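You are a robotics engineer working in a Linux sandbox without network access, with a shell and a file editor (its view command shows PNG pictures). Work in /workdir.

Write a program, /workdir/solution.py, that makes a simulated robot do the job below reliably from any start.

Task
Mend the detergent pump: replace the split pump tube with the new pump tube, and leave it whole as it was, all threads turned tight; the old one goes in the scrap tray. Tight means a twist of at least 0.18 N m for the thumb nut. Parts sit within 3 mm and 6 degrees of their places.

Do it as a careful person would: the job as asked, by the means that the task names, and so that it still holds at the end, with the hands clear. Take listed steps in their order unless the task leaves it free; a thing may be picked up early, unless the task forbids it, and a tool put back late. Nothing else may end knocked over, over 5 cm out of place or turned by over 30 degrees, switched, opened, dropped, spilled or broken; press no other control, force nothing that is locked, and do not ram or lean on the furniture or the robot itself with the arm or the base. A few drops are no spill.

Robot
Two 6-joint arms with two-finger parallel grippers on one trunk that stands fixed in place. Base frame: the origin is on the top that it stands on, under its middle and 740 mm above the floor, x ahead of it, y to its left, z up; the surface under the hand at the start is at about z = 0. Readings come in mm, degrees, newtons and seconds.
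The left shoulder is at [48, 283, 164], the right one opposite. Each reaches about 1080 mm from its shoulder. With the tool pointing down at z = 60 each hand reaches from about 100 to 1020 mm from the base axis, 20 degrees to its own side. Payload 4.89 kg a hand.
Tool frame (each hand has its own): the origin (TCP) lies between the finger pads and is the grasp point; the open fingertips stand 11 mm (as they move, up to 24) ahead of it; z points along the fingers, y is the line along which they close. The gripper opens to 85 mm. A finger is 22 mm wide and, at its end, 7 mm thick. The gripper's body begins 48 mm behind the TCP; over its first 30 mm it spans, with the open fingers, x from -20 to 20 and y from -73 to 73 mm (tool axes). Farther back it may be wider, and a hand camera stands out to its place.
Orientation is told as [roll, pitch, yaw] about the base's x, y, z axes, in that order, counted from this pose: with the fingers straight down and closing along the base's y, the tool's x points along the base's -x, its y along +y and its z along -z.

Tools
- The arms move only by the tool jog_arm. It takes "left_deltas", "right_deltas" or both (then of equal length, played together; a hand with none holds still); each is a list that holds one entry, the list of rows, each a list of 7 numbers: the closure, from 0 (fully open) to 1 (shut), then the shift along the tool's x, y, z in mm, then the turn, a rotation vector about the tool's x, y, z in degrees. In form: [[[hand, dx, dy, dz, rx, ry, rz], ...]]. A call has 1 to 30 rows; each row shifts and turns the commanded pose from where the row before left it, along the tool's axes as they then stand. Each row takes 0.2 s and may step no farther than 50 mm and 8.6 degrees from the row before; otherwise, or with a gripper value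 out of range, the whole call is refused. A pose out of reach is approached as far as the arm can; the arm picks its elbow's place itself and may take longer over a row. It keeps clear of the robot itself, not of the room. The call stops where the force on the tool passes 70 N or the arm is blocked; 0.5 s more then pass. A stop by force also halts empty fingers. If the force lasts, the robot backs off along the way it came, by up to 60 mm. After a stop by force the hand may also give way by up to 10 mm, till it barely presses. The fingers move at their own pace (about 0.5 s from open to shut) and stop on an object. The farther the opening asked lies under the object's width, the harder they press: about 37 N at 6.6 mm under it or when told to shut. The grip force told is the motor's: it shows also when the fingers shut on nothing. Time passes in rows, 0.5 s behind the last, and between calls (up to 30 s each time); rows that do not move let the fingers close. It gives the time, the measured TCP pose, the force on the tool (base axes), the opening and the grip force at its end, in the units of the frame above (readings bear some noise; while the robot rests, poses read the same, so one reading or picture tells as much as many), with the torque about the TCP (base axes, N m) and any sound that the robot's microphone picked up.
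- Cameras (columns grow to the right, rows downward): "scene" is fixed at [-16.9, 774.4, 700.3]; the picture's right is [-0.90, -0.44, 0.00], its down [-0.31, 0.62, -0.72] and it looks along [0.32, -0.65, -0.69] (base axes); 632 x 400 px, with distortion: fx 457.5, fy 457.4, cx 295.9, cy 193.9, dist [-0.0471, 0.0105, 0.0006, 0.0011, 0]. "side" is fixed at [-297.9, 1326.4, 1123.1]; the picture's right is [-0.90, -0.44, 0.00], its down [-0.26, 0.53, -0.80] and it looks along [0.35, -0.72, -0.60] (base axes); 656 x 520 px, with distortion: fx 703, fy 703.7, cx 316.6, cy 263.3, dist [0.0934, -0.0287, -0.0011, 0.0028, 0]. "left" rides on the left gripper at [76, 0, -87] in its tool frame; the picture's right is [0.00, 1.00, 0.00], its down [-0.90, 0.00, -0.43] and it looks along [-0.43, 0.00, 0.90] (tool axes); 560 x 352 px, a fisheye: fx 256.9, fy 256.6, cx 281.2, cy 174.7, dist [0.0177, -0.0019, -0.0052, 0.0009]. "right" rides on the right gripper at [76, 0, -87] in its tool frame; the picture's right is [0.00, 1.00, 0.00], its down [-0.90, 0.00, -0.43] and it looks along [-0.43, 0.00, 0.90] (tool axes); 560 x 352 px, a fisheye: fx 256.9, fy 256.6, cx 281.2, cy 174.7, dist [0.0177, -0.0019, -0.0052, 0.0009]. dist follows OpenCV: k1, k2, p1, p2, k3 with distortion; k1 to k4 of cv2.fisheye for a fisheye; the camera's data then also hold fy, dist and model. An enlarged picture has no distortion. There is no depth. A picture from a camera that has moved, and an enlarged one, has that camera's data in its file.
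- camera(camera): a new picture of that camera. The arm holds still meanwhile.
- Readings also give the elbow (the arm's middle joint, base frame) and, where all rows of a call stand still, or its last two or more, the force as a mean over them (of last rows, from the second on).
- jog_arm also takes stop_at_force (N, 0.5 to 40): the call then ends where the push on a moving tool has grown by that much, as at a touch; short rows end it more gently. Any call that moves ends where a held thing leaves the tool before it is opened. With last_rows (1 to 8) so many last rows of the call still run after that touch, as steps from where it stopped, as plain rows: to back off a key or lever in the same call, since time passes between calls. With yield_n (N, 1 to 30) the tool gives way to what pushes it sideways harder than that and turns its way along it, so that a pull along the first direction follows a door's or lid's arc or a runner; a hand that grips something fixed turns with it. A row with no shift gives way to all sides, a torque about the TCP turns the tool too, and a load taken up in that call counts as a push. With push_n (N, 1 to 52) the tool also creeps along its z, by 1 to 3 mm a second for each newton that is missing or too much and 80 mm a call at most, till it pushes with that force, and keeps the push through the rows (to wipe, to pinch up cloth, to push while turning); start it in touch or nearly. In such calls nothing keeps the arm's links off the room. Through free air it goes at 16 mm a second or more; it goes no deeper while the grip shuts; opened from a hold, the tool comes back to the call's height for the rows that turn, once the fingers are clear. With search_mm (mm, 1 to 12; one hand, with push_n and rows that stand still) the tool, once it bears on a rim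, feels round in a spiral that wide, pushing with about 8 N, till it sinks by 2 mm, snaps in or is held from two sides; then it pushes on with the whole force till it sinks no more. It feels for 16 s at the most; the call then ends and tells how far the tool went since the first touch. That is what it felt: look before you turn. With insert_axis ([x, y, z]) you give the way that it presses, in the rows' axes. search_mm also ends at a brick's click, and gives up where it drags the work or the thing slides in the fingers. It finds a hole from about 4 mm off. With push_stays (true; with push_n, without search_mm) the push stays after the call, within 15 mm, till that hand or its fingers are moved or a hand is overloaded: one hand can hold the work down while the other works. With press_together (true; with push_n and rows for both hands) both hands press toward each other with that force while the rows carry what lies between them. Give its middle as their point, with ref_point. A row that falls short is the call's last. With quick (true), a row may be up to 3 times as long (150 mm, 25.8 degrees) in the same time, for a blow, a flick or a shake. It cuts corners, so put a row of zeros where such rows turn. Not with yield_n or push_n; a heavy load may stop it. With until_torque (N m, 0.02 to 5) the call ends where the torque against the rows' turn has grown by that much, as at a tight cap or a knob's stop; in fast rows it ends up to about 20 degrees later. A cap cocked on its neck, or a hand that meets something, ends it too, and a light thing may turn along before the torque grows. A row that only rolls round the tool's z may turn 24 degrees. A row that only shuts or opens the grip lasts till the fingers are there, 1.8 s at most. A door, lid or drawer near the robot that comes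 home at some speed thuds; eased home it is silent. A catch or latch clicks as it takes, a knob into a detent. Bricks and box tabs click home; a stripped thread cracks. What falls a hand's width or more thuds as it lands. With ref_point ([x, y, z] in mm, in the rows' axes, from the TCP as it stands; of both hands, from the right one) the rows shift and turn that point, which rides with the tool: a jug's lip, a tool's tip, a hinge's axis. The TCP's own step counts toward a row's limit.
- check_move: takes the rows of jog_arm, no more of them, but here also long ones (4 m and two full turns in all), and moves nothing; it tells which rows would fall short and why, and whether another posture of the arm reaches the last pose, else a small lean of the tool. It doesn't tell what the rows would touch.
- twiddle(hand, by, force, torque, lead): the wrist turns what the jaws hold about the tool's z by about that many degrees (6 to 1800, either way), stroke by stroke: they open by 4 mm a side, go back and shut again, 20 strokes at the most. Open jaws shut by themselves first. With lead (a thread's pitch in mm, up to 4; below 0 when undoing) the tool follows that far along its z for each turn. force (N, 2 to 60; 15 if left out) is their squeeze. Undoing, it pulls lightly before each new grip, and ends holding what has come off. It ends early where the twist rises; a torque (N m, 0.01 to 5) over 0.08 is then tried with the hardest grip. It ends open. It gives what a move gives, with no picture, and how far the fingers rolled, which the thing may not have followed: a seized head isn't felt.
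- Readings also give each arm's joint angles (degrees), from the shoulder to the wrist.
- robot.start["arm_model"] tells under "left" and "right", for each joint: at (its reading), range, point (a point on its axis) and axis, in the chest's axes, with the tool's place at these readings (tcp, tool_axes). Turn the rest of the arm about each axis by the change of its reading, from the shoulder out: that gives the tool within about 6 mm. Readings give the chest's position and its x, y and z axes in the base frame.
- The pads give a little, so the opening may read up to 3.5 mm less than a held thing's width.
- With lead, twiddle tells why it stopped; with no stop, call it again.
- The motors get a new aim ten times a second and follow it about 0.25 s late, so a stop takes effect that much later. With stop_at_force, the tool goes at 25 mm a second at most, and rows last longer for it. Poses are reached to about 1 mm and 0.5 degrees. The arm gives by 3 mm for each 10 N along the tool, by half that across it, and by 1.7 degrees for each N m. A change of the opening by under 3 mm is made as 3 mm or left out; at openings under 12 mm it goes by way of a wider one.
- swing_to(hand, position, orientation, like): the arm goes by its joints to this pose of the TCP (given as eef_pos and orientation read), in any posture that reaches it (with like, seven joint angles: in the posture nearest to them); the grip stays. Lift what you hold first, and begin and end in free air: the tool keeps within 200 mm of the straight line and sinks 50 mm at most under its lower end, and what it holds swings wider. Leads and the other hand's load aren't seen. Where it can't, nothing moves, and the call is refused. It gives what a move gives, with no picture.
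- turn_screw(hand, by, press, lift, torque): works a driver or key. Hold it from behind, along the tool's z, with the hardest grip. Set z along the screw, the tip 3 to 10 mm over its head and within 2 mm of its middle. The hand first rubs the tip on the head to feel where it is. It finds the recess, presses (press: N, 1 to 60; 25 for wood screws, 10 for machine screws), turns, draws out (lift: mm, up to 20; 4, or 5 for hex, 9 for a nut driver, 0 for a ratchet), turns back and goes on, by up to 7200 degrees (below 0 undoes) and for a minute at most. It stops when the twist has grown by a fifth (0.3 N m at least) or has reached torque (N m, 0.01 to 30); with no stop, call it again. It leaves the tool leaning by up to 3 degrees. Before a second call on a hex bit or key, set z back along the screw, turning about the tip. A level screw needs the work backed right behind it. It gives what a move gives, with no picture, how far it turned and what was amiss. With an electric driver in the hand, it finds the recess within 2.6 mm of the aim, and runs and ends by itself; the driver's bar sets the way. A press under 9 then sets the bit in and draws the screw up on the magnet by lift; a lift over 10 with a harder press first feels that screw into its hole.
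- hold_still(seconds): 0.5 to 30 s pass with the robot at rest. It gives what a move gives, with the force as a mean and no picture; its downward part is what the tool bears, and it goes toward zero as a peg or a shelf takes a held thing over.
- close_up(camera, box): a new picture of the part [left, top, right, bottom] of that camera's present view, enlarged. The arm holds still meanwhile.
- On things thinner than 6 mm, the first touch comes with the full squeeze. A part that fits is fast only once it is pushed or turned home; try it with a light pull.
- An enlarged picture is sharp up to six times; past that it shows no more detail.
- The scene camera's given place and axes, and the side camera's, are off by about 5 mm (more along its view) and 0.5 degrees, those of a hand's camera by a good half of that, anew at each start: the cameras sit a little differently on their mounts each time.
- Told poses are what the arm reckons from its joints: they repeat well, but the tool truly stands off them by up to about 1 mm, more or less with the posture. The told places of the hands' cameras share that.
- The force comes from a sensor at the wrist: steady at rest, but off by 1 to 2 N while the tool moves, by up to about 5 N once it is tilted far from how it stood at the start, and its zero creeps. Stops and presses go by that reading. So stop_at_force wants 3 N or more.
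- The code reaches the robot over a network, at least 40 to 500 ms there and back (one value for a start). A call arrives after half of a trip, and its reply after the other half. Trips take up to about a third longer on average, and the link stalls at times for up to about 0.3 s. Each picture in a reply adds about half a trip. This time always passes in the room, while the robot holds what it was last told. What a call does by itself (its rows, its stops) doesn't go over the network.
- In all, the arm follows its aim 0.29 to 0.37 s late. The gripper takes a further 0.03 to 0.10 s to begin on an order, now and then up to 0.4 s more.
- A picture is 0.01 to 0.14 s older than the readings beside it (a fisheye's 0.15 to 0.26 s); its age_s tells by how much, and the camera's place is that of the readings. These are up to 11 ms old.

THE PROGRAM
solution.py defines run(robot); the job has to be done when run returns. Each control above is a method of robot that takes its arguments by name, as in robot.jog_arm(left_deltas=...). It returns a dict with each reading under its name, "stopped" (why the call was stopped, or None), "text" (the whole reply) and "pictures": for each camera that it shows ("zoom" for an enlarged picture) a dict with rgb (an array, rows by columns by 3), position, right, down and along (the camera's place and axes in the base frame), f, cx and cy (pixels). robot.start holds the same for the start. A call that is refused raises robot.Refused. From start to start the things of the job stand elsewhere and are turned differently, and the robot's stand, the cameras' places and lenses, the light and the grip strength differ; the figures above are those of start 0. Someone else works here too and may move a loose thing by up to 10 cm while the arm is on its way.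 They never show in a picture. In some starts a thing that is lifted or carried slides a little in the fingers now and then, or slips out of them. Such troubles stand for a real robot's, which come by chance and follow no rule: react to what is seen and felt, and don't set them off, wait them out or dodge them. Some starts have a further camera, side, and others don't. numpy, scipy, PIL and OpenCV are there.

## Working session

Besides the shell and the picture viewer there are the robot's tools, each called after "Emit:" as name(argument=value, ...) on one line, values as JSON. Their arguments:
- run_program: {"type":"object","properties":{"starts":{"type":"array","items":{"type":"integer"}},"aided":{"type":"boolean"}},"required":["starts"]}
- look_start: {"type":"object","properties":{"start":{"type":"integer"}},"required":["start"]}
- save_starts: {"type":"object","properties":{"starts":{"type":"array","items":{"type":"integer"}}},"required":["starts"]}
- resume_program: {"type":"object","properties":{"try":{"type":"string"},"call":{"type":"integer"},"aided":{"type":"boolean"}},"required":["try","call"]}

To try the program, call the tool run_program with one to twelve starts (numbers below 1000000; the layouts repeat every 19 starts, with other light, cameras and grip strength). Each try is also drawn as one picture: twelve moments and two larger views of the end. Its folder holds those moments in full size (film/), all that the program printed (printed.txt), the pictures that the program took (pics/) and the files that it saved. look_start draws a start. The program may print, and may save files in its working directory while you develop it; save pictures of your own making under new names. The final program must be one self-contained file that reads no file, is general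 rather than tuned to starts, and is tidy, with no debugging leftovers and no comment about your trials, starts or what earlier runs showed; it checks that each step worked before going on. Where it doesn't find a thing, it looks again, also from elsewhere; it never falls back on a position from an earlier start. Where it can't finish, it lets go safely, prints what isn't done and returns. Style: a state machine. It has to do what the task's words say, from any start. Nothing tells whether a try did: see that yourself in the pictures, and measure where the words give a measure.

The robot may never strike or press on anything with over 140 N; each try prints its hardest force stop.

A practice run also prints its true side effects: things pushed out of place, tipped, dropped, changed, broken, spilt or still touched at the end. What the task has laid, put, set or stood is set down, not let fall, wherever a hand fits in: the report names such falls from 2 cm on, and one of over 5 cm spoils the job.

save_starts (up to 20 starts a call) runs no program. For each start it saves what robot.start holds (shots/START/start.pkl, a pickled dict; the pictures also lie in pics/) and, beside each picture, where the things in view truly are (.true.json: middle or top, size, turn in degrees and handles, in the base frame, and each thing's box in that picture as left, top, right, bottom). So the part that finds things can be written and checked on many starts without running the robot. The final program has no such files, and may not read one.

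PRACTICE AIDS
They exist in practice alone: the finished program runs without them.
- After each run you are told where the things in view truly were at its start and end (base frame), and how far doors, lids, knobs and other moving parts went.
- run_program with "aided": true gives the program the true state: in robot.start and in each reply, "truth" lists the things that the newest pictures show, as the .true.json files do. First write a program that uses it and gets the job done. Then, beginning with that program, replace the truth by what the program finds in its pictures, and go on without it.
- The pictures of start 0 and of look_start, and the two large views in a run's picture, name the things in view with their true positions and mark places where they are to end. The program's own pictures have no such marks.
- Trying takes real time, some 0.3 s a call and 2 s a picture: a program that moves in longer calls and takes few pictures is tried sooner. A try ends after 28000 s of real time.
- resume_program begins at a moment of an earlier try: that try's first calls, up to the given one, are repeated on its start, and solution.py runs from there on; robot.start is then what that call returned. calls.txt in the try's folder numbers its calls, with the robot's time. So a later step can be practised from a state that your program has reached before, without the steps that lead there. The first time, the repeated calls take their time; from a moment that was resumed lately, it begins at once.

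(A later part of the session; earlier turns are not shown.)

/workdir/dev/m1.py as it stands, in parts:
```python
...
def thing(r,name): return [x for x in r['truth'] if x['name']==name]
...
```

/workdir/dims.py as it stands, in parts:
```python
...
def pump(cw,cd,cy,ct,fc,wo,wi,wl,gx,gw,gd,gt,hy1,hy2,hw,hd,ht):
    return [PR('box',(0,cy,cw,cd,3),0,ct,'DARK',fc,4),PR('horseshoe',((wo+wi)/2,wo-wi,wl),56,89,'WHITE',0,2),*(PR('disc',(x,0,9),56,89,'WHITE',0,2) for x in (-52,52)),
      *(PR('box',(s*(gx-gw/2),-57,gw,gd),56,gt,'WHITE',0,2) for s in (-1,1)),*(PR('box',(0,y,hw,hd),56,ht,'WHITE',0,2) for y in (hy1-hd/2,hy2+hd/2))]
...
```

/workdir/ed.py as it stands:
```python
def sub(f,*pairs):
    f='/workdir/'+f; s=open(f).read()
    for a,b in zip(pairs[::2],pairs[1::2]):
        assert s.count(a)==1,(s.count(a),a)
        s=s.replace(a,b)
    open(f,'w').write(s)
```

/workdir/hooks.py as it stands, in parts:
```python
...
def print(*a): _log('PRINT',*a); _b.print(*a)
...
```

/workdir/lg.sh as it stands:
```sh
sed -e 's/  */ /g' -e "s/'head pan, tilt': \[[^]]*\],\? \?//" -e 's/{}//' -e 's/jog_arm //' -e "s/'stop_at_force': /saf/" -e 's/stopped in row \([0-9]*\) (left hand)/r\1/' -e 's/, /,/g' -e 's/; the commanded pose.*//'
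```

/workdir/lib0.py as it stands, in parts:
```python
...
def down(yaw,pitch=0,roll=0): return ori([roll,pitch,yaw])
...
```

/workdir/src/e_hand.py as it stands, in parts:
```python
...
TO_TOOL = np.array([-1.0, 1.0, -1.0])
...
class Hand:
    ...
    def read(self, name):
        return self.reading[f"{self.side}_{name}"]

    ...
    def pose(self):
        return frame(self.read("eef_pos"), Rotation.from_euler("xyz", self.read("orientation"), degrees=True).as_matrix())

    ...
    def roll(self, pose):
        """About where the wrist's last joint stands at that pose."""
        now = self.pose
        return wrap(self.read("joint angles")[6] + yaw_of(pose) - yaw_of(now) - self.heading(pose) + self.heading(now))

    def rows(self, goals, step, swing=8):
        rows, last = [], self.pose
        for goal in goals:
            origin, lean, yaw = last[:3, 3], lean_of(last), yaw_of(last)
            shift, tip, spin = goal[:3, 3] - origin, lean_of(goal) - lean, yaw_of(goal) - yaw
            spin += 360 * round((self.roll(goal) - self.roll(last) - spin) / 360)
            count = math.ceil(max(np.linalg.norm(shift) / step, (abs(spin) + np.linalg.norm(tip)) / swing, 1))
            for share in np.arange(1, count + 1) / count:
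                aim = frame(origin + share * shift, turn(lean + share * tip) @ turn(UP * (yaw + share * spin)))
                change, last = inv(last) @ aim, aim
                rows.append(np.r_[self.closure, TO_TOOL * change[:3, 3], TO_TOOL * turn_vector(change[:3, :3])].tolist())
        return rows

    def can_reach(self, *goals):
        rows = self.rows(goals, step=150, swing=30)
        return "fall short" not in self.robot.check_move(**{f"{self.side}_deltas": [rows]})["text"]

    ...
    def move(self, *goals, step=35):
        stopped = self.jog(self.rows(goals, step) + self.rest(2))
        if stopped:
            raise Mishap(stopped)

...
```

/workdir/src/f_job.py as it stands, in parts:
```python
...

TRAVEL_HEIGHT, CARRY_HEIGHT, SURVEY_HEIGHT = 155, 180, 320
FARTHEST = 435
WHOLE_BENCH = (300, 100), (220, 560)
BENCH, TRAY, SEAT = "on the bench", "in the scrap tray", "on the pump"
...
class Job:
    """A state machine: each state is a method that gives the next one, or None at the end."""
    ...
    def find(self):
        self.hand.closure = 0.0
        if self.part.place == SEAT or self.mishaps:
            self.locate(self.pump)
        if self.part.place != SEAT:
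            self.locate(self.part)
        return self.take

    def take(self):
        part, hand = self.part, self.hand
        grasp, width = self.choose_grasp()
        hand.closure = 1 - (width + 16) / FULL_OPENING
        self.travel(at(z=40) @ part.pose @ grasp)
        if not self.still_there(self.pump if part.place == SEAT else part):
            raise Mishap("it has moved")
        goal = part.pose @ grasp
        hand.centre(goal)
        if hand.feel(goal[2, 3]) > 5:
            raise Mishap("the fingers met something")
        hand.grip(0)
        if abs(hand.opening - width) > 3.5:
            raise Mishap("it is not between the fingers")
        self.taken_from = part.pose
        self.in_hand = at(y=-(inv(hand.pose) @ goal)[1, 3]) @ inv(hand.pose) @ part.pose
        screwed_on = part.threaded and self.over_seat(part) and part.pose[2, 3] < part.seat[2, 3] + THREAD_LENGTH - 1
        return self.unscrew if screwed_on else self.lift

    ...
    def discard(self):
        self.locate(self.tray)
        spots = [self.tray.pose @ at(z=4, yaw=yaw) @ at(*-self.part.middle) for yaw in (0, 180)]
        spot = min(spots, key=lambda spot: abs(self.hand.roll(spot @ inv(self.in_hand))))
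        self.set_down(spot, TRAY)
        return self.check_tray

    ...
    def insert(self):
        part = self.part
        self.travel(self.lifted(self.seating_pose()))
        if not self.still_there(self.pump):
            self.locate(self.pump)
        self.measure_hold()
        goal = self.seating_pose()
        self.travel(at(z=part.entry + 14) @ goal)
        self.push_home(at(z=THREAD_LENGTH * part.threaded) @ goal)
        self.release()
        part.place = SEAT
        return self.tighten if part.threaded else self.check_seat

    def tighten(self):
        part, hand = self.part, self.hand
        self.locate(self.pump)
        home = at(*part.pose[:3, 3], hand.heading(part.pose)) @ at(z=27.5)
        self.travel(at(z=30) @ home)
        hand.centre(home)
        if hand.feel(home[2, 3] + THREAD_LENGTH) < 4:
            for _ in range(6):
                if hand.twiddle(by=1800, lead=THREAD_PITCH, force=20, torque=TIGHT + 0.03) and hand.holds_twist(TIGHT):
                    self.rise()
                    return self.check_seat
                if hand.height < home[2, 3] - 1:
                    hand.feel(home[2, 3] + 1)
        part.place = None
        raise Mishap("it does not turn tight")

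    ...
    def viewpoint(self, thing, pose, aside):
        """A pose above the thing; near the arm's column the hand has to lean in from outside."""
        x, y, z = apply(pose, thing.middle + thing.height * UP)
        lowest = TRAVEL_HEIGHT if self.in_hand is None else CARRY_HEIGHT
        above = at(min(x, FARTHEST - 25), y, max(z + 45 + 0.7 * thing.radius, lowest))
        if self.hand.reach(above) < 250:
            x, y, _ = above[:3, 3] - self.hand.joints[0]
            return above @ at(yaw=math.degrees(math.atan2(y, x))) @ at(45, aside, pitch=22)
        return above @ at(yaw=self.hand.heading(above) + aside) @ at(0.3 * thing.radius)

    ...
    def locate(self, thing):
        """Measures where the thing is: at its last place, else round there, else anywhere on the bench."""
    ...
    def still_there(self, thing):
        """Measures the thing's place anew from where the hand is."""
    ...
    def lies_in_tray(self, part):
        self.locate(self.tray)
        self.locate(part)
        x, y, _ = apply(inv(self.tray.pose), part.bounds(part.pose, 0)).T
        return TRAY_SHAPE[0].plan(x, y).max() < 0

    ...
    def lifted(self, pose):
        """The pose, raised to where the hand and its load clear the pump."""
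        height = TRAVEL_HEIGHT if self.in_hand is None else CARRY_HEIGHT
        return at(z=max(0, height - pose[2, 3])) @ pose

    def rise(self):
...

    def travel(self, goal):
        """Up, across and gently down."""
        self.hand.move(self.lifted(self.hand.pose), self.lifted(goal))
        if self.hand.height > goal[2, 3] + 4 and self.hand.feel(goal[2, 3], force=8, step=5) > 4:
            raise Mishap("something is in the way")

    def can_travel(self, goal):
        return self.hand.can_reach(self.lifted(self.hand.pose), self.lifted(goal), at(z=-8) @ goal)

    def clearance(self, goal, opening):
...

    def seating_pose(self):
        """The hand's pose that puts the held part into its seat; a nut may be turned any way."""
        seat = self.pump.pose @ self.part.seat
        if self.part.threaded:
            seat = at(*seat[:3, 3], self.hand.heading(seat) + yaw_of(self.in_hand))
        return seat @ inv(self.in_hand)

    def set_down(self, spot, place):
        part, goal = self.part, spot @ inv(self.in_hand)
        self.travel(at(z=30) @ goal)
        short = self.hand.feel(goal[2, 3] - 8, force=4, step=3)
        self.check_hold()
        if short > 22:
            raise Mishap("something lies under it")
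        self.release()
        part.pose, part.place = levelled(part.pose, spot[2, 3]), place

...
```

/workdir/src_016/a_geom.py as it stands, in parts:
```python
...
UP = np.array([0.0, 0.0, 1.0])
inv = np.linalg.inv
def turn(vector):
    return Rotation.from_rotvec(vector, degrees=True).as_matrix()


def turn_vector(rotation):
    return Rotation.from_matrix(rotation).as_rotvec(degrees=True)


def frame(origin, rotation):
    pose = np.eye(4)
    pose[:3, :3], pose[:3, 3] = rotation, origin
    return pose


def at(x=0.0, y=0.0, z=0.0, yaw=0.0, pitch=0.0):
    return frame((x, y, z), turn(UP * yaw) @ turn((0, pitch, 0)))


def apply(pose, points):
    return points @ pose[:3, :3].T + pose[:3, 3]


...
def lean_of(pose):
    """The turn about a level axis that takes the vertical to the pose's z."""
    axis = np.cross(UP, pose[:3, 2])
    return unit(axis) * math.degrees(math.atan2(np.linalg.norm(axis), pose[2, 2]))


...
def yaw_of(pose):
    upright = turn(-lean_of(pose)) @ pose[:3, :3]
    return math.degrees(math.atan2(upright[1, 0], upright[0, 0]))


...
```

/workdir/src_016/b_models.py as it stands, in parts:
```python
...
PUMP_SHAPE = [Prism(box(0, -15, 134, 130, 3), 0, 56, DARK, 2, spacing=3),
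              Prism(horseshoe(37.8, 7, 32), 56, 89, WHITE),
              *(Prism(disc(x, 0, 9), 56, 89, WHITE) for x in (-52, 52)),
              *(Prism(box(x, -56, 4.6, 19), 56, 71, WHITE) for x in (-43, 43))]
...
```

Emit:
run_program(starts=[0,1,2,3,4,5,6,7,8,9,10,11], aided=true)

```text
start 0: the program ran to its end; ended at 140 s after 83 calls; force stops 0; side effects: none; picture: runs/020_start0/film.png
truly, at the start (base frame, mm): pump body middle [334.0, 22.0, 53.0], turned -40.0 degrees; new pump tube middle [286.0, 444.0, 22.0], turned 59.0 degrees; pump rotor middle [344.0, 34.0, 73.0], turned -40.0 degrees; pump cover middle [344.0, 34.0, 100.0], turned -40.0 degrees; thumb nut middle [304.0, 67.0, 103.0], turned -40.0 degrees; thumb nut middle [384.0, 0.0, 103.0], turned -40.0 degrees; split pump tube middle [329.0, 16.0, 74.0], turned -40.0 degrees; scrap top [326.0, -208.0, 4.0], turned -83.0 degrees; pump leaflet middle [599.0, 114.0, 133.0], turned -92.0 degrees; scrap tray middle [326.0, -208.0, 15.0], turned -83.0 degrees; spares board middle [329.0, 355.0, 4.0], turned -82.0 degrees
truly, at the end (base frame, mm): pump body middle [334.0, 22.0, 53.0], turned -40.0 degrees; new pump tube middle [204.0, 136.0, 16.0], turned -44.0 degrees; pump rotor middle [344.0, 34.0, 73.0], turned -40.0 degrees; pump cover middle [344.0, 34.0, 100.0], turned -40.0 degrees; thumb nut middle [304.0, 67.0, 103.0], turned -40.0 degrees; thumb nut middle [384.0, 0.0, 103.0], turned -40.0 degrees; split pump tube middle [329.0, 16.0, 74.0], turned -40.0 degrees; scrap top [326.0, -208.0, 4.0], turned -83.0 degrees; spares board middle [329.0, 355.0, 4.0], turned -82.0 degrees; scrap tray middle [326.0, -208.0, 15.0], turned -83.0 degrees;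 pump leaflet middle [599.0, 114.0, 133.0], turned -92.0 degrees
VARIANT height 60 tray 0 again 0

start 1: the program ran to its end; ended at 80 s after 52 calls; force stops 0; side effects: none; picture: runs/020_start1/film.png
truly, at the start (base frame, mm): pump body middle [340.0, 33.0, 53.0], turned -117.0 degrees; new pump tube middle [320.0, 354.0, 24.0], turned 104.0 degrees; pump rotor middle [354.0, 26.0, 73.0], turned -117.0 degrees; pump cover middle [354.0, 26.0, 100.0], turned -117.0 degrees; thumb nut middle [377.0, 72.0, 103.0], turned -117.0 degrees; thumb nut middle [330.0, -21.0, 103.0], turned -117.0 degrees; split pump tube middle [333.0, 37.0, 74.0], turned -117.0 degrees; scrap top [384.0, -215.0, 4.0], turned -75.0 degrees; pump leaflet middle [593.0, 177.0, 133.0], turned -84.0 degrees; scrap tray middle [384.0, -215.0, 15.0], turned -75.0 degrees; spares board middle [322.0, 329.0, 4.0], turned -81.0 degrees
truly, at the end (base frame, mm): pump body middle [340.0, 33.0, 53.0], turned -117.0 degrees; new pump tube middle [201.0, 130.0, 16.0], turned -45.0 degrees; pump rotor middle [354.0, 26.0, 73.0], turned -117.0 degrees; pump cover middle [354.0, 26.0, 100.0], turned -117.0 degrees; thumb nut middle [377.0, 72.0, 103.0], turned -117.0 degrees; thumb nut middle [330.0, -21.0, 103.0], turned -117.0 degrees; split pump tube middle [333.0, 37.0, 74.0], turned -117.0 degrees; scrap top [384.0, -215.0, 4.0], turned -75.0 degrees; spares board middle [322.0, 329.0, 4.0], turned -81.0 degrees; scrap tray middle [384.0, -215.0, 15.0], turned -75.0 degrees; pump leaflet middle [593.0, 177.0, 133.0], turned -84.0 degrees
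VARIANT height 90 tray 0 again 0

start 2: the program ran to its end; ended at 89 s after 56 calls; force stops 0; side effects: none; picture: runs/020_start2/film.png
truly, at the start (base frame, mm): pump body middle [328.0, 63.0, 53.0], turned -96.0 degrees; new pump tube middle [315.0, 391.0, 24.0], turned -5.0 degrees; pump rotor middle [343.0, 61.0, 73.0], turned -96.0 degrees; pump cover middle [343.0, 61.0, 100.0], turned -96.0 degrees; thumb nut middle [348.0, 113.0, 103.0], turned -96.0 degrees; thumb nut middle [338.0, 9.0, 103.0], turned -96.0 degrees; split pump tube middle [320.0, 63.0, 74.0], turned -96.0 degrees; scrap top [343.0, -217.0, 4.0], turned -97.0 degrees; pump leaflet middle [575.0, 73.0, 133.0], turned -89.0 degrees; spares board middle [340.0, 341.0, 4.0], turned -86.0 degrees; scrap tray middle [343.0, -217.0, 15.0], turned -97.0 degrees
truly, at the end (base frame, mm): pump body middle [328.0, 63.0, 53.0], turned -96.0 degrees; new pump tube middle [172.0, 81.0, 16.0], turned -57.0 degrees; pump rotor middle [343.0, 61.0, 73.0], turned -96.0 degrees; pump cover middle [343.0, 61.0, 100.0], turned -96.0 degrees; thumb nut middle [348.0, 113.0, 103.0], turned -96.0 degrees; thumb nut middle [338.0, 9.0, 103.0], turned -96.0 degrees; split pump tube middle [320.0, 63.0, 74.0], turned -96.0 degrees; scrap top [343.0, -217.0, 4.0], turned -97.0 degrees; scrap tray middle [343.0, -217.0, 15.0], turned -97.0 degrees; spares board middle [340.0, 341.0, 4.0], turned -86.0 degrees; pump leaflet middle [575.0, 73.0, 133.0], turned -89.0 degrees
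VARIANT height 105 tray 0 again 0

start 3: the program ran to its end; ended at 92 s after 52 calls; force stops 0; side effects: none; picture: runs/020_start3/film.png
truly, at the start (base frame, mm): pump body middle [235.0, 147.0, 53.0], turned -139.0 degrees; new pump tube middle [324.0, 357.0, 24.0], turned 142.0 degrees; pump rotor middle [245.0, 136.0, 73.0], turned -139.0 degrees; pump cover middle [245.0, 136.0, 100.0], turned -139.0 degrees; thumb nut middle [284.0, 170.0, 103.0], turned -139.0 degrees; thumb nut middle [206.0, 102.0, 103.0], turned -139.0 degrees; split pump tube middle [230.0, 154.0, 74.0], turned -139.0 degrees; scrap top [322.0, -148.0, 4.0], turned -112.0 degrees; pump leaflet middle [574.0, 9.0, 133.0], turned -92.0 degrees; scrap tray middle [322.0, -148.0, 15.0], turned -112.0 degrees; spares board middle [320.0, 346.0, 4.0], turned -91.0 degrees
truly, at the end (base frame, mm): pump body middle [235.0, 147.0, 53.0], turned -139.0 degrees; new pump tube middle [361.0, 28.0, 16.0], turned 163.0 degrees; pump rotor middle [245.0, 136.0, 73.0], turned -139.0 degrees; pump cover middle [245.0, 136.0, 100.0], turned -139.0 degrees; thumb nut middle [284.0, 170.0, 103.0], turned -139.0 degrees; thumb nut middle [206.0, 102.0, 103.0], turned -139.0 degrees; split pump tube middle [230.0, 154.0, 74.0], turned -139.0 degrees; scrap top [322.0, -148.0, 4.0], turned -112.0 degrees; pump leaflet middle [574.0, 9.0, 133.0], turned -92.0 degrees; scrap tray middle [322.0, -148.0, 15.0], turned -112.0 degrees; spares board middle [320.0, 346.0, 4.0], turned -91.0 degrees
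VARIANT height 120 tray 0 again 0

start 4: the program ran to its end; ended at 135 s after 71 calls; force stops 0; side effects: none; picture: runs/020_start4/film.png
truly, at the start (base frame, mm): pump body middle [359.0, -92.0, 53.0], turned -123.0 degrees; new pump tube middle [281.0, 304.0, 24.0], turned -162.0 degrees; pump rotor middle [372.0, -100.0, 73.0], turned -123.0 degrees; pump cover middle [372.0, -100.0, 100.0], turned -123.0 degrees; thumb nut middle [400.0, -56.0, 103.0], turned -123.0 degrees; thumb nut middle [344.0, -143.0, 103.0], turned -123.0 degrees; split pump tube middle [352.0, -87.0, 74.0], turned -123.0 degrees; scrap top [315.0, -281.0, 4.0], turned -93.0 degrees; pump leaflet middle [583.0, -42.0, 133.0], turned -93.0 degrees; scrap tray middle [315.0, -281.0, 15.0], turned -93.0 degrees
truly, at the end (base frame, mm): pump body middle [359.0, -92.0, 53.0], turned -123.0 degrees; new pump tube middle [213.0, -6.0, 16.0], turned 132.0 degrees; pump rotor middle [372.0, -100.0, 73.0], turned -123.0 degrees; pump cover middle [372.0, -100.0, 100.0], turned -123.0 degrees; thumb nut middle [400.0, -56.0, 103.0], turned -123.0 degrees; thumb nut middle [344.0, -143.0, 103.0], turned -123.0 degrees; split pump tube middle [352.0, -87.0, 74.0], turned -123.0 degrees; scrap top [315.0, -281.0, 4.0], turned -93.0 degrees; spares board middle [329.0, 253.0, 4.0], turned -90.0 degrees; pump leaflet middle [583.0, -42.0, 133.0], turned -93.0 degrees; scrap tray middle [315.0, -281.0, 15.0], turned -93.0 degrees
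VARIANT height 135 tray 0 again 0

start 5: the program ran to its end; ended at 137 s after 80 calls; force stops 0; side effects: none; picture: runs/020_start5/film.png
truly, at the start (base frame, mm): pump body middle [319.0, -7.0, 53.0], turned -96.0 degrees; new pump tube middle [270.0, 354.0, 24.0], turned 176.0 degrees; pump rotor middle [334.0, -9.0, 73.0], turned -96.0 degrees; pump cover middle [334.0, -9.0, 100.0], turned -96.0 degrees; thumb nut middle [340.0, 43.0, 103.0], turned -96.0 degrees; thumb nut middle [329.0, -61.0, 103.0], turned -96.0 degrees; split pump tube middle [311.0, -6.0, 74.0], turned -96.0 degrees; scrap top [339.0, -188.0, 4.0], turned -85.0 degrees; pump leaflet middle [585.0, 34.0, 133.0], turned -83.0 degrees; scrap tray middle [339.0, -188.0, 15.0], turned -85.0 degrees
truly, at the end (base frame, mm): pump body middle [319.0, -7.0, 53.0], turned -96.0 degrees; new pump tube middle [372.0, 154.0, 16.0], turned 165.0 degrees; pump rotor middle [334.0, -9.0, 73.0], turned -96.0 degrees; pump cover middle [334.0, -9.0, 100.0], turned -96.0 degrees; thumb nut middle [340.0, 43.0, 103.0], turned -96.0 degrees; thumb nut middle [329.0, -61.0, 103.0], turned -96.0 degrees; split pump tube middle [311.0, -6.0, 74.0], turned -96.0 degrees; scrap top [339.0, -188.0, 4.0], turned -85.0 degrees; spares board middle [339.0, 390.0, 4.0], turned -84.0 degrees; pump leaflet middle [585.0, 34.0, 133.0], turned -83.0 degrees; scrap tray middle [339.0, -188.0, 15.0], turned -85.0 degrees
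VARIANT height 150 tray 0 again 0

start 6: the program ran to its end; ended at 145 s after 94 calls; force stops 0; side effects: none; picture: runs/020_start6/film.png
truly, at the start (base frame, mm): pump body middle [329.0, 114.0, 53.0], turned -100.0 degrees; new pump tube middle [211.0, 372.0, 24.0], turned -132.0 degrees; pump rotor middle [344.0, 112.0, 73.0], turned -100.0 degrees; pump cover middle [344.0, 112.0, 100.0], turned -100.0 degrees; thumb nut middle [353.0, 163.0, 103.0], turned -100.0 degrees; thumb nut middle [335.0, 60.0, 103.0], turned -100.0 degrees; split pump tube middle [321.0, 116.0, 74.0], turned -100.0 degrees; scrap top [299.0, -241.0, 4.0], turned -80.0 degrees; pump leaflet middle [527.0, 61.0, 133.0], turned -91.0 degrees; scrap tray middle [299.0, -241.0, 15.0], turned -80.0 degrees; spares board middle [273.0, 323.0, 4.0], turned -80.0 degrees
truly, at the end (base frame, mm): pump body middle [329.0, 114.0, 53.0], turned -100.0 degrees; new pump tube middle [329.0, -62.0, 16.0], turned 75.0 degrees; pump rotor middle [344.0, 112.0, 73.0], turned -100.0 degrees; pump cover middle [344.0, 112.0, 100.0], turned -100.0 degrees; thumb nut middle [353.0, 163.0, 103.0], turned -100.0 degrees; thumb nut middle [335.0, 60.0, 103.0], turned -100.0 degrees; split pump tube middle [321.0, 116.0, 74.0], turned -100.0 degrees; scrap top [299.0, -241.0, 4.0], turned -80.0 degrees; pump leaflet middle [527.0, 61.0, 133.0], turned -91.0 degrees; scrap tray middle [299.0, -241.0, 15.0], turned -80.0 degrees; spares board middle [273.0, 323.0, 4.0], turned -80.0 degrees
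VARIANT height 150 tray 0 again 1

start 7: the program ran to its end; ended at 206 s after 118 calls; force stops 0; side effects: none; picture: runs/020_start7/film.png
truly, at the start (base frame, mm): pump body middle [261.0, 111.0, 53.0], turned -90.0 degrees; new pump tube middle [230.0, 361.0, 24.0], turned -119.0 degrees; pump rotor middle [276.0, 111.0, 73.0], turned -90.0 degrees; pump cover middle [276.0, 111.0, 100.0], turned -90.0 degrees; thumb nut middle [276.0, 163.0, 103.0], turned -90.0 degrees; thumb nut middle [276.0, 59.0, 103.0], turned -90.0 degrees; split pump tube middle [252.0, 111.0, 74.0], turned -90.0 degrees; scrap top [334.0, -213.0, 4.0], turned -116.0 degrees; pump leaflet middle [608.0, 70.0, 133.0], turned -90.0 degrees; scrap tray middle [334.0, -213.0, 15.0], turned -116.0 degrees; spares board middle [332.0, 361.0, 4.0], turned -93.0 degrees
truly, at the end (base frame, mm): pump body middle [261.0, 111.0, 53.0], turned -90.0 degrees; new pump tube middle [341.0, -218.0, 20.0], turned 64.0 degrees; pump rotor middle [276.0, 111.0, 73.0], turned -90.0 degrees; pump cover middle [276.0, 111.0, 100.0], turned -90.0 degrees; thumb nut middle [276.0, 163.0, 103.0], turned -90.0 degrees; thumb nut middle [276.0, 59.0, 103.0], turned -90.0 degrees; split pump tube middle [252.0, 111.0, 74.0], turned -90.0 degrees; scrap top [334.0, -213.0, 4.0], turned -116.0 degrees; scrap tray middle [334.0, -213.0, 15.0], turned -116.0 degrees; pump leaflet middle [608.0, 70.0, 133.0], turned -90.0 degrees
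VARIANT height 150 tray 0 again 2

start 8: the program ran to its end; ended at 121 s after 76 calls; force stops 0; side effects: none; picture: runs/020_start8/film.png
truly, at the start (base frame, mm): pump body middle [357.0, 39.0, 53.0], turned -113.0 degrees; new pump tube middle [288.0, 363.0, 24.0], turned -97.0 degrees; pump rotor middle [370.0, 34.0, 73.0], turned -113.0 degrees; pump cover middle [370.0, 34.0, 100.0], turned -113.0 degrees; thumb nut middle [390.0, 82.0, 103.0], turned -113.0 degrees; thumb nut middle [350.0, -14.0, 103.0], turned -113.0 degrees; split pump tube middle [349.0, 43.0, 74.0], turned -113.0 degrees; scrap top [320.0, -231.0, 4.0], turned -94.0 degrees; pump leaflet middle [590.0, 59.0, 133.0], turned -90.0 degrees; scrap tray middle [320.0, -231.0, 15.0], turned -94.0 degrees; spares board middle [330.0, 381.0, 4.0], turned -88.0 degrees
truly, at the end (base frame, mm): pump body middle [357.0, 39.0, 53.0], turned -113.0 degrees; new pump tube middle [312.0, -236.0, 20.0], turned 79.0 degrees; pump rotor middle [370.0, 34.0, 73.0], turned -113.0 degrees; pump cover middle [370.0, 34.0, 100.0], turned -113.0 degrees; thumb nut middle [390.0, 82.0, 103.0], turned -113.0 degrees; thumb nut middle [350.0, -14.0, 103.0], turned -113.0 degrees; split pump tube middle [349.0, 43.0, 74.0], turned -113.0 degrees; scrap top [320.0, -231.0, 4.0], turned -94.0 degrees; scrap tray middle [320.0, -231.0, 15.0], turned -94.0 degrees; pump leaflet middle [590.0, 59.0, 133.0], turned -90.0 degrees
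VARIANT height 135 tray 1 again 0

start 9: the program ran to its end; ended at 166 s after 103 calls; force stops 0; side effects: none; picture: runs/020_start9/film.png
truly, at the start (base frame, mm): pump body middle [261.0, 145.0, 53.0], turned -97.0 degrees; new pump tube middle [239.0, 437.0, 24.0], turned -42.0 degrees; pump rotor middle [276.0, 143.0, 73.0], turned -97.0 degrees; pump cover middle [276.0, 143.0, 100.0], turned -97.0 degrees; thumb nut middle [282.0, 195.0, 103.0], turned -97.0 degrees; thumb nut middle [270.0, 91.0, 103.0], turned -97.0 degrees; split pump tube middle [253.0, 146.0, 74.0], turned -97.0 degrees; scrap top [324.0, -144.0, 4.0], turned -81.0 degrees; spares board middle [322.0, 370.0, 4.0], turned -101.0 degrees; pump leaflet middle [597.0, 204.0, 133.0], turned -87.0 degrees; scrap tray middle [324.0, -144.0, 15.0], turned -81.0 degrees
truly, at the end (base frame, mm): pump body middle [261.0, 145.0, 53.0], turned -97.0 degrees; new pump tube middle [159.0, -20.0, 16.0], turned -61.0 degrees; pump rotor middle [276.0, 143.0, 73.0], turned -97.0 degrees; pump cover middle [276.0, 143.0, 100.0], turned -97.0 degrees; thumb nut middle [282.0, 195.0, 103.0], turned -97.0 degrees; thumb nut middle [270.0, 91.0, 103.0], turned -97.0 degrees; split pump tube middle [253.0, 146.0, 74.0], turned -97.0 degrees; scrap top [324.0, -144.0, 4.0], turned -81.0 degrees; scrap tray middle [324.0, -144.0, 15.0], turned -81.0 degrees
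VARIANT height 135 tray 1 again 2

start 10: the program ran to its end; ended at 146 s after 96 calls; force stops 0; side effects: none; picture: runs/020_start10/film.png
truly, at the start (base frame, mm): pump body middle [258.0, -43.0, 53.0], turned -62.0 degrees; new pump tube middle [284.0, 341.0, 24.0], turned 65.0 degrees; pump rotor middle [271.0, -36.0, 73.0], turned -62.0 degrees; pump cover middle [271.0, -36.0, 100.0], turned -62.0 degrees; thumb nut middle [247.0, 10.0, 103.0], turned -62.0 degrees; thumb nut middle [295.0, -83.0, 103.0], turned -62.0 degrees; split pump tube middle [250.0, -47.0, 74.0], turned -62.0 degrees; scrap top [316.0, -272.0, 4.0], turned -61.0 degrees; pump leaflet middle [613.0, 48.0, 133.0], turned -87.0 degrees; scrap tray middle [316.0, -272.0, 15.0], turned -61.0 degrees
truly, at the end (base frame, mm): pump body middle [258.0, -43.0, 53.0], turned -62.0 degrees; new pump tube middle [308.0, -276.0, 20.0], turned -61.0 degrees; pump rotor middle [271.0, -36.0, 73.0], turned -62.0 degrees; pump cover middle [271.0, -36.0, 100.0], turned -62.0 degrees; thumb nut middle [247.0, 10.0, 103.0], turned -62.0 degrees; thumb nut middle [295.0, -83.0, 103.0], turned -62.0 degrees; split pump tube middle [250.0, -47.0, 74.0], turned -62.0 degrees; scrap top [316.0, -272.0, 4.0], turned -61.0 degrees; scrap tray middle [316.0, -272.0, 15.0], turned -61.0 degrees
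VARIANT height 135 tray 1 again 1

start 11: the program ran to its end; ended at 161 s after 100 calls; force stops 0; side effects: none; picture: runs/020_start11/film.png
truly, at the start (base frame, mm): pump body middle [359.0, 1.0, 53.0], turned -113.0 degrees; new pump tube middle [276.0, 406.0, 24.0], turned -112.0 degrees; pump rotor middle [373.0, -4.0, 73.0], turned -113.0 degrees; pump cover middle [373.0, -4.0, 100.0], turned -113.0 degrees; thumb nut middle [393.0, 44.0, 103.0], turned -113.0 degrees; thumb nut middle [353.0, -53.0, 103.0], turned -113.0 degrees; split pump tube middle [351.0, 5.0, 74.0], turned -113.0 degrees; scrap top [319.0, -229.0, 4.0], turned -118.0 degrees; pump leaflet middle [581.0, 14.0, 133.0], turned -83.0 degrees; scrap tray middle [319.0, -229.0, 15.0], turned -118.0 degrees
truly, at the end (base frame, mm): pump body middle [359.0, 1.0, 53.0], turned -113.0 degrees; new pump tube middle [314.0, -225.0, 20.0], turned -118.0 degrees; pump rotor middle [373.0, -4.0, 73.0], turned -113.0 degrees; pump cover middle [373.0, -4.0, 100.0], turned -113.0 degrees; thumb nut middle [393.0, 44.0, 103.0], turned -113.0 degrees; thumb nut middle [353.0, -53.0, 103.0], turned -113.0 degrees; split pump tube middle [351.0, 5.0, 74.0], turned -113.0 degrees; scrap top [319.0, -229.0, 4.0], turned -118.0 degrees; scrap tray middle [319.0, -229.0, 15.0], turned -118.0 degrees; pump leaflet middle [581.0, 14.0, 133.0], turned -83.0 degrees
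VARIANT height 180 tray 0 again 2
```

```bash
cd /workdir && f=runs/018_start24/log.txt; grep -B2 -A2 "INJECT drop cover" $f | grep -v FIT | sh lg.sh | cut -c1-150; n=$(grep -n "STATE take cover" $f | tail -1 | cut -d: -f1); tail -n +$n $f | grep -v "close_up" | awk '/HELD/{h++; if(h%5!=1) next} {print}' | sh lg.sh | cut -c1-150 | grep "FIT\| w 2[0-2]" | head -20; echo; grep -B2 "INJECT drop cover on the bench" runs/018_start26/log.txt | grep -v FIT| sh lg.sh | cut -c1-150
```

```text
STATE set_aside cover real 1429
 #122 t 553.9 [167.9,140.9,179.1] [-0.1,-0.2,-44.9] F [0.4,-0.8,-0.2] M [0.1,0.05,0.0] w 31.5 0.0 J6 -2.8 {'heard': 'thud'}
INJECT drop cover on the bench [ 167.8 140.5 149.1 -135.1 -0.1 -0. ]
 #123 t 555.4 [168.1,140.7,204.3] [-0.1,-0.2,-44.9] F [-0.1,-0.4,-0.8] M [0.03,-0.02,-0.01] w 31.5 0.0 J6 -2.8 
 #124 t 556.8 [168.1,140.7,204.3] [-0.1,-0.2,-44.9] F [-0.3,-0.5,-0.7] M [0.05,-0.05,-0.01] w 0.0 35.0 J6 -2.8 
--
 #161 t 609.1 [154.4,118.1,179.9] [0.2,-0.7,-44.7] F [0.5,-0.6,-1.1] M [0.07,0.07,0.01] w 20.0 43.2 J6 3.0 
 #162 {saf8} t 610.7 [154.7,118.1,169.8] [0.2,-0.7,-44.7] F [-0.1,-0.5,-0.1] M [0.05,-0.01,0.01] w 31.5 0.0 J6 3.0 {'heard': 'thud'}
INJECT drop cover on the bench [ 155.6 117.5 138.5 -134.8 0. -0.2]
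 #163 t 612.1 [154.6,118.1,195.2] [0.2,-0.7,-44.7] F [-0.1,-0.1,-0.8] M [-0.01,-0.02,-0.01] w 31.5 0.1 J6 3.0 
 #164 t 613.3 [154.6,118.1,195.2] [0.2,-0.7,-44.7] F [0.5,-0.4,-0.8] M [0.05,0.05,-0.01] w 0.0 34.3 J6 3.0 
--
STATE set_aside cover real 1633
 #195 t 656.8 [155.3,117.5,179.6] [-0.1,-0.7,-44.9] F [0.0,-0.5,-0.2] M [0.05,-0.01,0.01] w 31.5 0.1 J6 2.6 {'heard': 'thud'}
INJECT drop cover on the bench [ 155.6 117.4 148.6 -135.3 -0.2 0.3]
 #196 t 658.3 [155.1,117.6,204.8] [-0.1,-0.7,-44.9] F [0.1,-0.3,-0.8] M [0.03,0.0,0.0] w 31.5 0.0 J6 2.6 
 #197 t 659.5 [155.2,117.6,204.7] [-0.1,-0.7,-44.9] F [0.3,-0.5,-0.6] M [0.05,0.03,0.0] w 0.0 34.3 J6 2.6 
 FIT pump cover STANDING [767] q 0.96 [ 156.2 116.9 0. -150.1 -0. -0. ] moved [ 0.1 0.1 0. -0.1 0. 0. ] ERR [ 0.2 -0.1 0. -0.1] tilt 0
 #769 t 1497.2 [156.6,116.3,31.1] [-0.2,-0.2,-60.0] F [0.3,-0.3,0.3] M [0.0,0.07,0.0] w 20.0 43.0 J6 -12.7 
 #770 {saf9} t 1499.4 [156.5,116.2,52.8] [-0.1,-0.2,-60.0] F [-0.1,-0.5,-1.5] M [0.05,-0.01,-0.02] w 20.0 42.0 J6 -12.6 
 #771 t 1501.4 [156.1,116.4,180.1] [-0.1,-0.2,-60.0] F [0.0,-0.3,-1.9] M [0.03,0.01,-0.02] w 20.0 42.8 J6 -12.6 
 FIT pump cover HELD [773] q 0.87 [ 156.2 117.2 140. -150.1 0.5 -0.1] moved [-0.4 0.1 -9. 0.1 -0.4 0.2] ERR [ 0.2 0.2 -0. -0.1] tilt 0
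 #774 t 1504.8 [338.0,-25.5,198.6] [-0.1,0.2,-43.3] F [-0.3,-0.6,-1.7] M [0.06,-0.01,0.0] w 20.0 42.6 J6 -0.1 
 FIT pump body STANDING [776] q 0.88 [333.6 -7.8 0. -95.8 -0. 0. ] moved [ 0.1 0.3 0. -0. -0. -0. ] ERR [ 0.7 -0.3 -0.5 0.2] tilt 0
 FIT pump cover HELD [778] q 0.83 [ 337.6 -24.5 159. -133.4 0.4 0.4] moved [ 0. -0.1 0.5 -0. 0.2 -0.3] ERR [ 0.6 0.5 -0. -0.4] tilt 0
 #779 t 1508.2 [335.0,-8.3,180.3] [-0.2,-0.3,-5.8] F [0.3,-0.6,-1.1] M [0.06,0.06,0.0] w 20.0 42.9 J6 36.3 
 #780 {saf8} t 1510.2 [335.1,-8.5,159.7] [-0.2,-0.3,-5.8] F [-0.2,-0.6,-1.2] M [0.07,-0.01,-0.01] w 20.0 42.9 J6 36.3 
 #781 t 1511.6 [335.1,-8.5,159.7] [-0.2,-0.3,-5.8] F [-0.4,-0.4,-1.0] M [0.04,-0.04,0.0] w 20.0 43.0 J6 36.3 
 #782 t 1513.0 [334.5,-7.7,159.4] [-0.2,-0.3,-5.8] F [-0.5,-0.7,-0.7] M [0.08,-0.05,0.0] w 20.0 42.3 J6 36.3 
 #783 t 1514.4 [333.5,-8.3,159.3] [-0.2,-0.3,-5.8] F [-0.2,-0.4,-1.0] M [0.04,-0.02,-0.01] w 20.0 43.0 J6 36.4 
 #784 t 1515.8 [333.5,-8.3,159.4] [-0.2,-0.3,-5.8] F [-0.3,-0.4,-1.0] M [0.03,-0.02,0.0] w 20.0 42.8 J6 36.4 
 #785 t 1517.2 [334.9,-8.4,160.2] [-0.2,-0.3,-5.8] F [-0.2,-0.5,-1.3] M [0.05,-0.01,-0.02] w 20.0 42.7 J6 36.3 
 #786 t 1518.6 [334.9,-8.4,160.0] [-0.2,-0.3,-5.8] F [-0.3,-0.9,-1.0] M [0.1,-0.04,0.0] w 20.0 42.9 J6 36.3 
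 #787 {saf5} t 1521.2 [334.7,-8.7,144.3] [-0.2,-0.3,-5.8] F [0.2,-0.2,-1.6] M [0.03,0.08,0.0] w 20.0 42.8 J6 36.3 STOP r9: the force on the tool chang
 #788 {saf9} t 1524.3 [334.7,-8.7,129.2] [-0.3,-0.3,-5.8] F [0.2,-0.3,0.0] M [0.09,0.01,0.0] w 20.0 42.8 J6 36.2 STOP r12: the force on the tool chang
 FIT pump body STANDING [793] q 0.89 [333.4 -7.7 -0. -95.8 0. -0. ] moved [-0.1 -0.3 -0. -0. 0. 0. ] ERR [ 0.5 -0.2 -0.5 0.2] tilt 0
 FIT pump cover SEATED [793,796,799] q 0.86 [334.3 -9. 88.6 -96. -0.2 0.1] moved [ 1.1 1. -0.4 -0.1 -0.1 -0.2] ERR [ 0.3 0. -0.4 0. ] tilt 0

STATE carry cover real 1252
 #98 t 527.0 [273.7,111.2,180.0] [-0.1,-0.2,0.6] F [0.7,-0.4,1.0] M [0.04,0.1,-0.01] w 31.5 0.0 J6 35.1 
INJECT drop cover on the bench [273.8 111.1 148.9 -89.3 -0.2 -0.1]
--
STATE set_aside cover real 1313
 #124 t 560.5 [326.0,534.5,180.3] [0.2,0.4,44.9] F [1.0,-0.6,0.5] M [0.08,0.11,-0.01] w 31.5 0.1 J6 -5.8 {'heard': 'thud'}
INJECT drop cover on the bench [326.3 534.6 149.9 -44.7 0. 0.3]
--
 #157 t 607.7 [327.3,535.2,180.0] [-0.2,-0.5,45.5] F [1.2,-0.6,0.3] M [0.08,0.16,-0.02] w 20.0 39.8 J6 -5.4 
 #158 {saf8} t 613.7 [327.8,535.6,60.3] [0.1,-0.9,45.5] F [0.7,-0.1,1.4] M [0.0,0.09,0.0] w 31.5 0.0 J6 -5.2 
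INJECT drop cover on the bench [328.3 536. 30.2 -44.6 0. -0.1]
```

```bash
cd /workdir && cat > x4.py <<'E'
def _gb(self):
    h=self.hand; print(h.joints[0],h.model['range'])
    for a in (20,-10,-40,-65):
        out=[]
        for z in (45,75,100,130,180):
            lo,hi=120,400
            P=lambda r:at(*(h.joints[0][:2]+r*np.array([math.cos(math.radians(a)),math.sin(math.radians(a))])),z,a)
            for _ in range(6):
                r=(lo+hi)/2
                if h.can_reach(P(400),P(r)): hi=r
                else: lo=r
            out.append(round(hi))
        print(a,out)
    self.steps=[]
Job.get_bearings=_gb
E
python3 build.py x4.py
```

```text
UNUSED LOCAL search {'score'}
longest line 122
1067 lines
```

Emit:
run_program(starts=[3], aided=true)

```text
start 3: the program ran to its end; ended at 50 s after 122 calls; force stops 0; side effects: none; picture: runs/021_start3/film.png
truly, at the start (base frame, mm): pump body middle [235.0, 147.0, 53.0], turned -139.0 degrees; new pump tube middle [324.0, 357.0, 24.0], turned 142.0 degrees; pump rotor middle [245.0, 136.0, 73.0], turned -139.0 degrees; pump cover middle [245.0, 136.0, 100.0], turned -139.0 degrees; thumb nut middle [284.0, 170.0, 103.0], turned -139.0 degrees; thumb nut middle [206.0, 102.0, 103.0], turned -139.0 degrees; split pump tube middle [230.0, 154.0, 74.0], turned -139.0 degrees; scrap top [322.0, -148.0, 4.0], turned -112.0 degrees; pump leaflet middle [574.0, 9.0, 133.0], turned -92.0 degrees; scrap tray middle [322.0, -148.0, 15.0], turned -112.0 degrees; spares board middle [320.0, 346.0, 4.0], turned -91.0 degrees
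truly, at the end (base frame, mm): pump body middle [235.0, 147.0, 53.0], turned -139.0 degrees; new pump tube middle [324.0, 357.0, 24.0], turned 142.0 degrees; pump rotor middle [245.0, 136.0, 73.0], turned -139.0 degrees; pump cover middle [245.0, 136.0, 100.0], turned -139.0 degrees; thumb nut middle [284.0, 170.0, 103.0], turned -139.0 degrees; thumb nut middle [206.0, 102.0, 103.0], turned -139.0 degrees; split pump tube middle [230.0, 154.0, 74.0], turned -139.0 degrees; scrap top [322.0, -148.0, 4.0], turned -112.0 degrees; spares board middle [320.0, 346.0, 4.0], turned -91.0 degrees
[ 59.9 420.1 163.9] [[-170.0, 170.0], [-95.0, 112.0], [0.0, 0.0], [2.0, 164.0], [-66.0, 273.0], [-170.0, 170.0], [-175.0, 175.0]]
20 [234, 194, 190, 194, 194]
-10 [234, 194, 190, 194, 186]
-40 [234, 194, 190, 194, 186]
-65 [234, 194, 190, 194, 186]
```

```bash
cd /workdir && python3 - <<'E'
from ed import sub
sub('src/e_hand.py','''    def rows(self, goals, step, swing=8):
        rows, last = [], self.pose
        for goal in goals:
            origin, lean, yaw = last[:3, 3], lean_of(last), yaw_of(last)
            shift, tip, spin = goal[:3, 3] - origin, lean_of(goal) - lean, yaw_of(goal) - yaw
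            spin += 360 * round((self.roll(goal) - self.roll(last) - spin) / 360)
            count = math.ceil(max(np.linalg.norm(shift) / step, (abs(spin) + np.linalg.norm(tip)) / swing, 1))
            for share in np.arange(1, count + 1) / count:
                aim = frame(origin + share * shift, turn(lean + share * tip) @ turn(UP * (yaw + share * spin)))
                change, last = inv(last) @ aim, aim
                rows.append(np.r_[self.closure, TO_TOOL * change[:3, 3], TO_TOOL * turn_vector(change[:3, :3])].tolist())
        return rows
''','''    def way(self, start, goal, step, swing):
        """Evenly spaced poses from start to goal, turning the way that keeps the wrist within its range."""
        origin, lean, yaw = start[:3, 3], lean_of(start), yaw_of(start)
        shift, tip, spin = goal[:3, 3] - origin, lean_of(goal) - lean, yaw_of(goal) - yaw
        spin += 360 * round((self.roll(goal) - self.roll(start) - spin) / 360)
        count = math.ceil(max(np.linalg.norm(shift) / step, (abs(spin) + np.linalg.norm(tip)) / swing, 1))
        return [frame(origin + share * shift, turn(lean + share * tip) @ turn(UP * (yaw + share * spin)))
                for share in np.arange(1, count + 1) / count]

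    def rows(self, goals, step, swing=8):
        rows, last = [], self.pose
        for goal in goals:
            for aim in self.way(last, goal, step, swing):
                change, last = inv(last) @ aim, aim
                shift, turning = TO_TOOL * change[:3, 3], TO_TOOL * turn_vector(change[:3, :3])
                rows.append(np.r_[self.closure, shift, turning].tolist())
        return rows
''')
sub('src/f_job.py','TRAVEL_HEIGHT, CARRY_HEIGHT, SURVEY_HEIGHT = 155, 180, 320\n','TRAVEL_HEIGHT, SURVEY_HEIGHT = 155, 320\nLOAD_OVER_PUMP, LOAD_OVER_BENCH = 132, 58\n',
'''        """The pose, raised to where the hand and its load clear the pump."""
        height = TRAVEL_HEIGHT if self.in_hand is None else CARRY_HEIGHT
        return at(z=max(0, height - pose[2, 3])) @ pose
''','''        """The pose, raised clear of the things on the bench. A load goes high only near the pump."""
        if self.in_hand is None:
            return at(z=max(0, TRAVEL_HEIGHT - pose[2, 3])) @ pose
        x, y, z = apply(inv(self.pump.pose) @ pose @ self.in_hand, self.part.rim).T
        height = np.interp(PUMP_SHAPE[0].plan(x, y).min(), (15, 90), (LOAD_OVER_PUMP, LOAD_OVER_BENCH))
        return at(z=max(0, height - z.min())) @ pose
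''',
'''    def travel(self, goal):
        """Up, across and gently down."""
        self.hand.move(self.lifted(self.hand.pose), self.lifted(goal))
''','''    def travel(self, goal):
        """Up and across, to the goal or to a clear height above it."""
        start = self.hand.pose
        self.hand.move(*map(self.lifted, [start, *self.hand.way(start, goal, step=34, swing=7.5)]))

    def approach(self, goal):
        """Up, across and gently down."""
        self.travel(goal)
''',
'self.travel(at(z=40) @ part.pose @ grasp)','self.approach(at(z=40) @ part.pose @ grasp)',
'self.travel(self.lifted(self.seating_pose()))','self.travel(self.seating_pose())',
'self.travel(at(z=part.entry + 14) @ goal)','self.approach(at(z=part.entry + 14) @ goal)',
'self.travel(at(z=30) @ home)','self.approach(at(z=30) @ home)',
'self.travel(at(z=30) @ goal)','self.approach(at(z=30) @ goal)',
'''        lowest = TRAVEL_HEIGHT if self.in_hand is None else CARRY_HEIGHT
        above = at(min(x, FARTHEST - 25), y, max(z + 45 + 0.7 * thing.radius, lowest))
''','''        above = at(min(x, FARTHEST - 25), y, z + 45 + 0.7 * thing.radius)
''',
'''        self.locate(self.tray)
        spots = [self.tray.pose @ at(z=4, yaw=yaw) @ at(*-self.part.middle) for yaw in (0, 180)]
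        spot = min(spots, key=lambda spot: abs(self.hand.roll(spot @ inv(self.in_hand))))
        self.set_down(spot, TRAY)
''','''        self.approach(at(z=34) @ self.tray_spot() @ inv(self.in_hand))
        if not self.still_there(self.tray):
            self.locate(self.tray)
        self.set_down(self.tray_spot(), TRAY)
''',
'''    def seating_pose(self):''','''    def tray_spot(self):
        spots = [self.tray.pose @ at(z=4, yaw=yaw) @ at(*-self.part.middle) for yaw in (0, 180)]
        return min(spots, key=lambda spot: abs(self.hand.roll(spot @ inv(self.in_hand))))

    def seating_pose(self):''',
'''        if self.part.place != SEAT:
            self.locate(self.part)
        return self.take
''','''        if self.destination == TRAY and self.mishaps > 2 and self.lies_in_tray(self.part):
            return self.advance
        if self.part.place != SEAT:
            self.locate(self.part)
        return self.take
''')
s=open('src/f_job.py').read().replace('can_travel','can_approach'); open('src/f_job.py','w').write(s)
E
python3 build.py; grep -n "travel(" src/f_job.py; python3 st.py 019 | grep "insert"
```

```text
UNUSED LOCAL search {'score'}
longest line 122
1070 lines
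205:        self.travel(self.seating_pose())
285:        self.travel(at(350, 100, SURVEY_HEIGHT))
310:                self.travel(at(x, np.clip(y + aside * span[1], -260, 520), SURVEY_HEIGHT, pitch=22))
343:                self.travel(self.viewpoint(thing, pose, aside))
426:    def travel(self, goal):
433:        self.travel(goal)
('pump body', 'STANDING', 'insert') 55 q [0.65 0.67 0.73 0.73] med 0.87 err [1.51 1.65 1.7 ] med 0.90 019_start62
('pump cover', 'HELD', 'insert') 55 q [0.32 0.39 0.39 0.4 ] med 0.62 err [5.9  5.9  5.92] med 2.21 019_start67
('pump rotor', 'HELD', 'insert') 55 q [0.36 0.43 0.44 0.44] med 0.64 err [8.07 8.34 9.57] med 4.58 019_start61
('thumb nut', 'HELD', 'insert') 110 q [0.57 0.61 0.62 0.62] med 0.95 err [3.5  3.68 3.74] med 1.60 019_start61
('tube', 'HELD', 'insert') 55 q [0.19 0.21 0.21 0.21] med 0.47 err [10.11 10.16 10.44] med 4.74 019_start68
```

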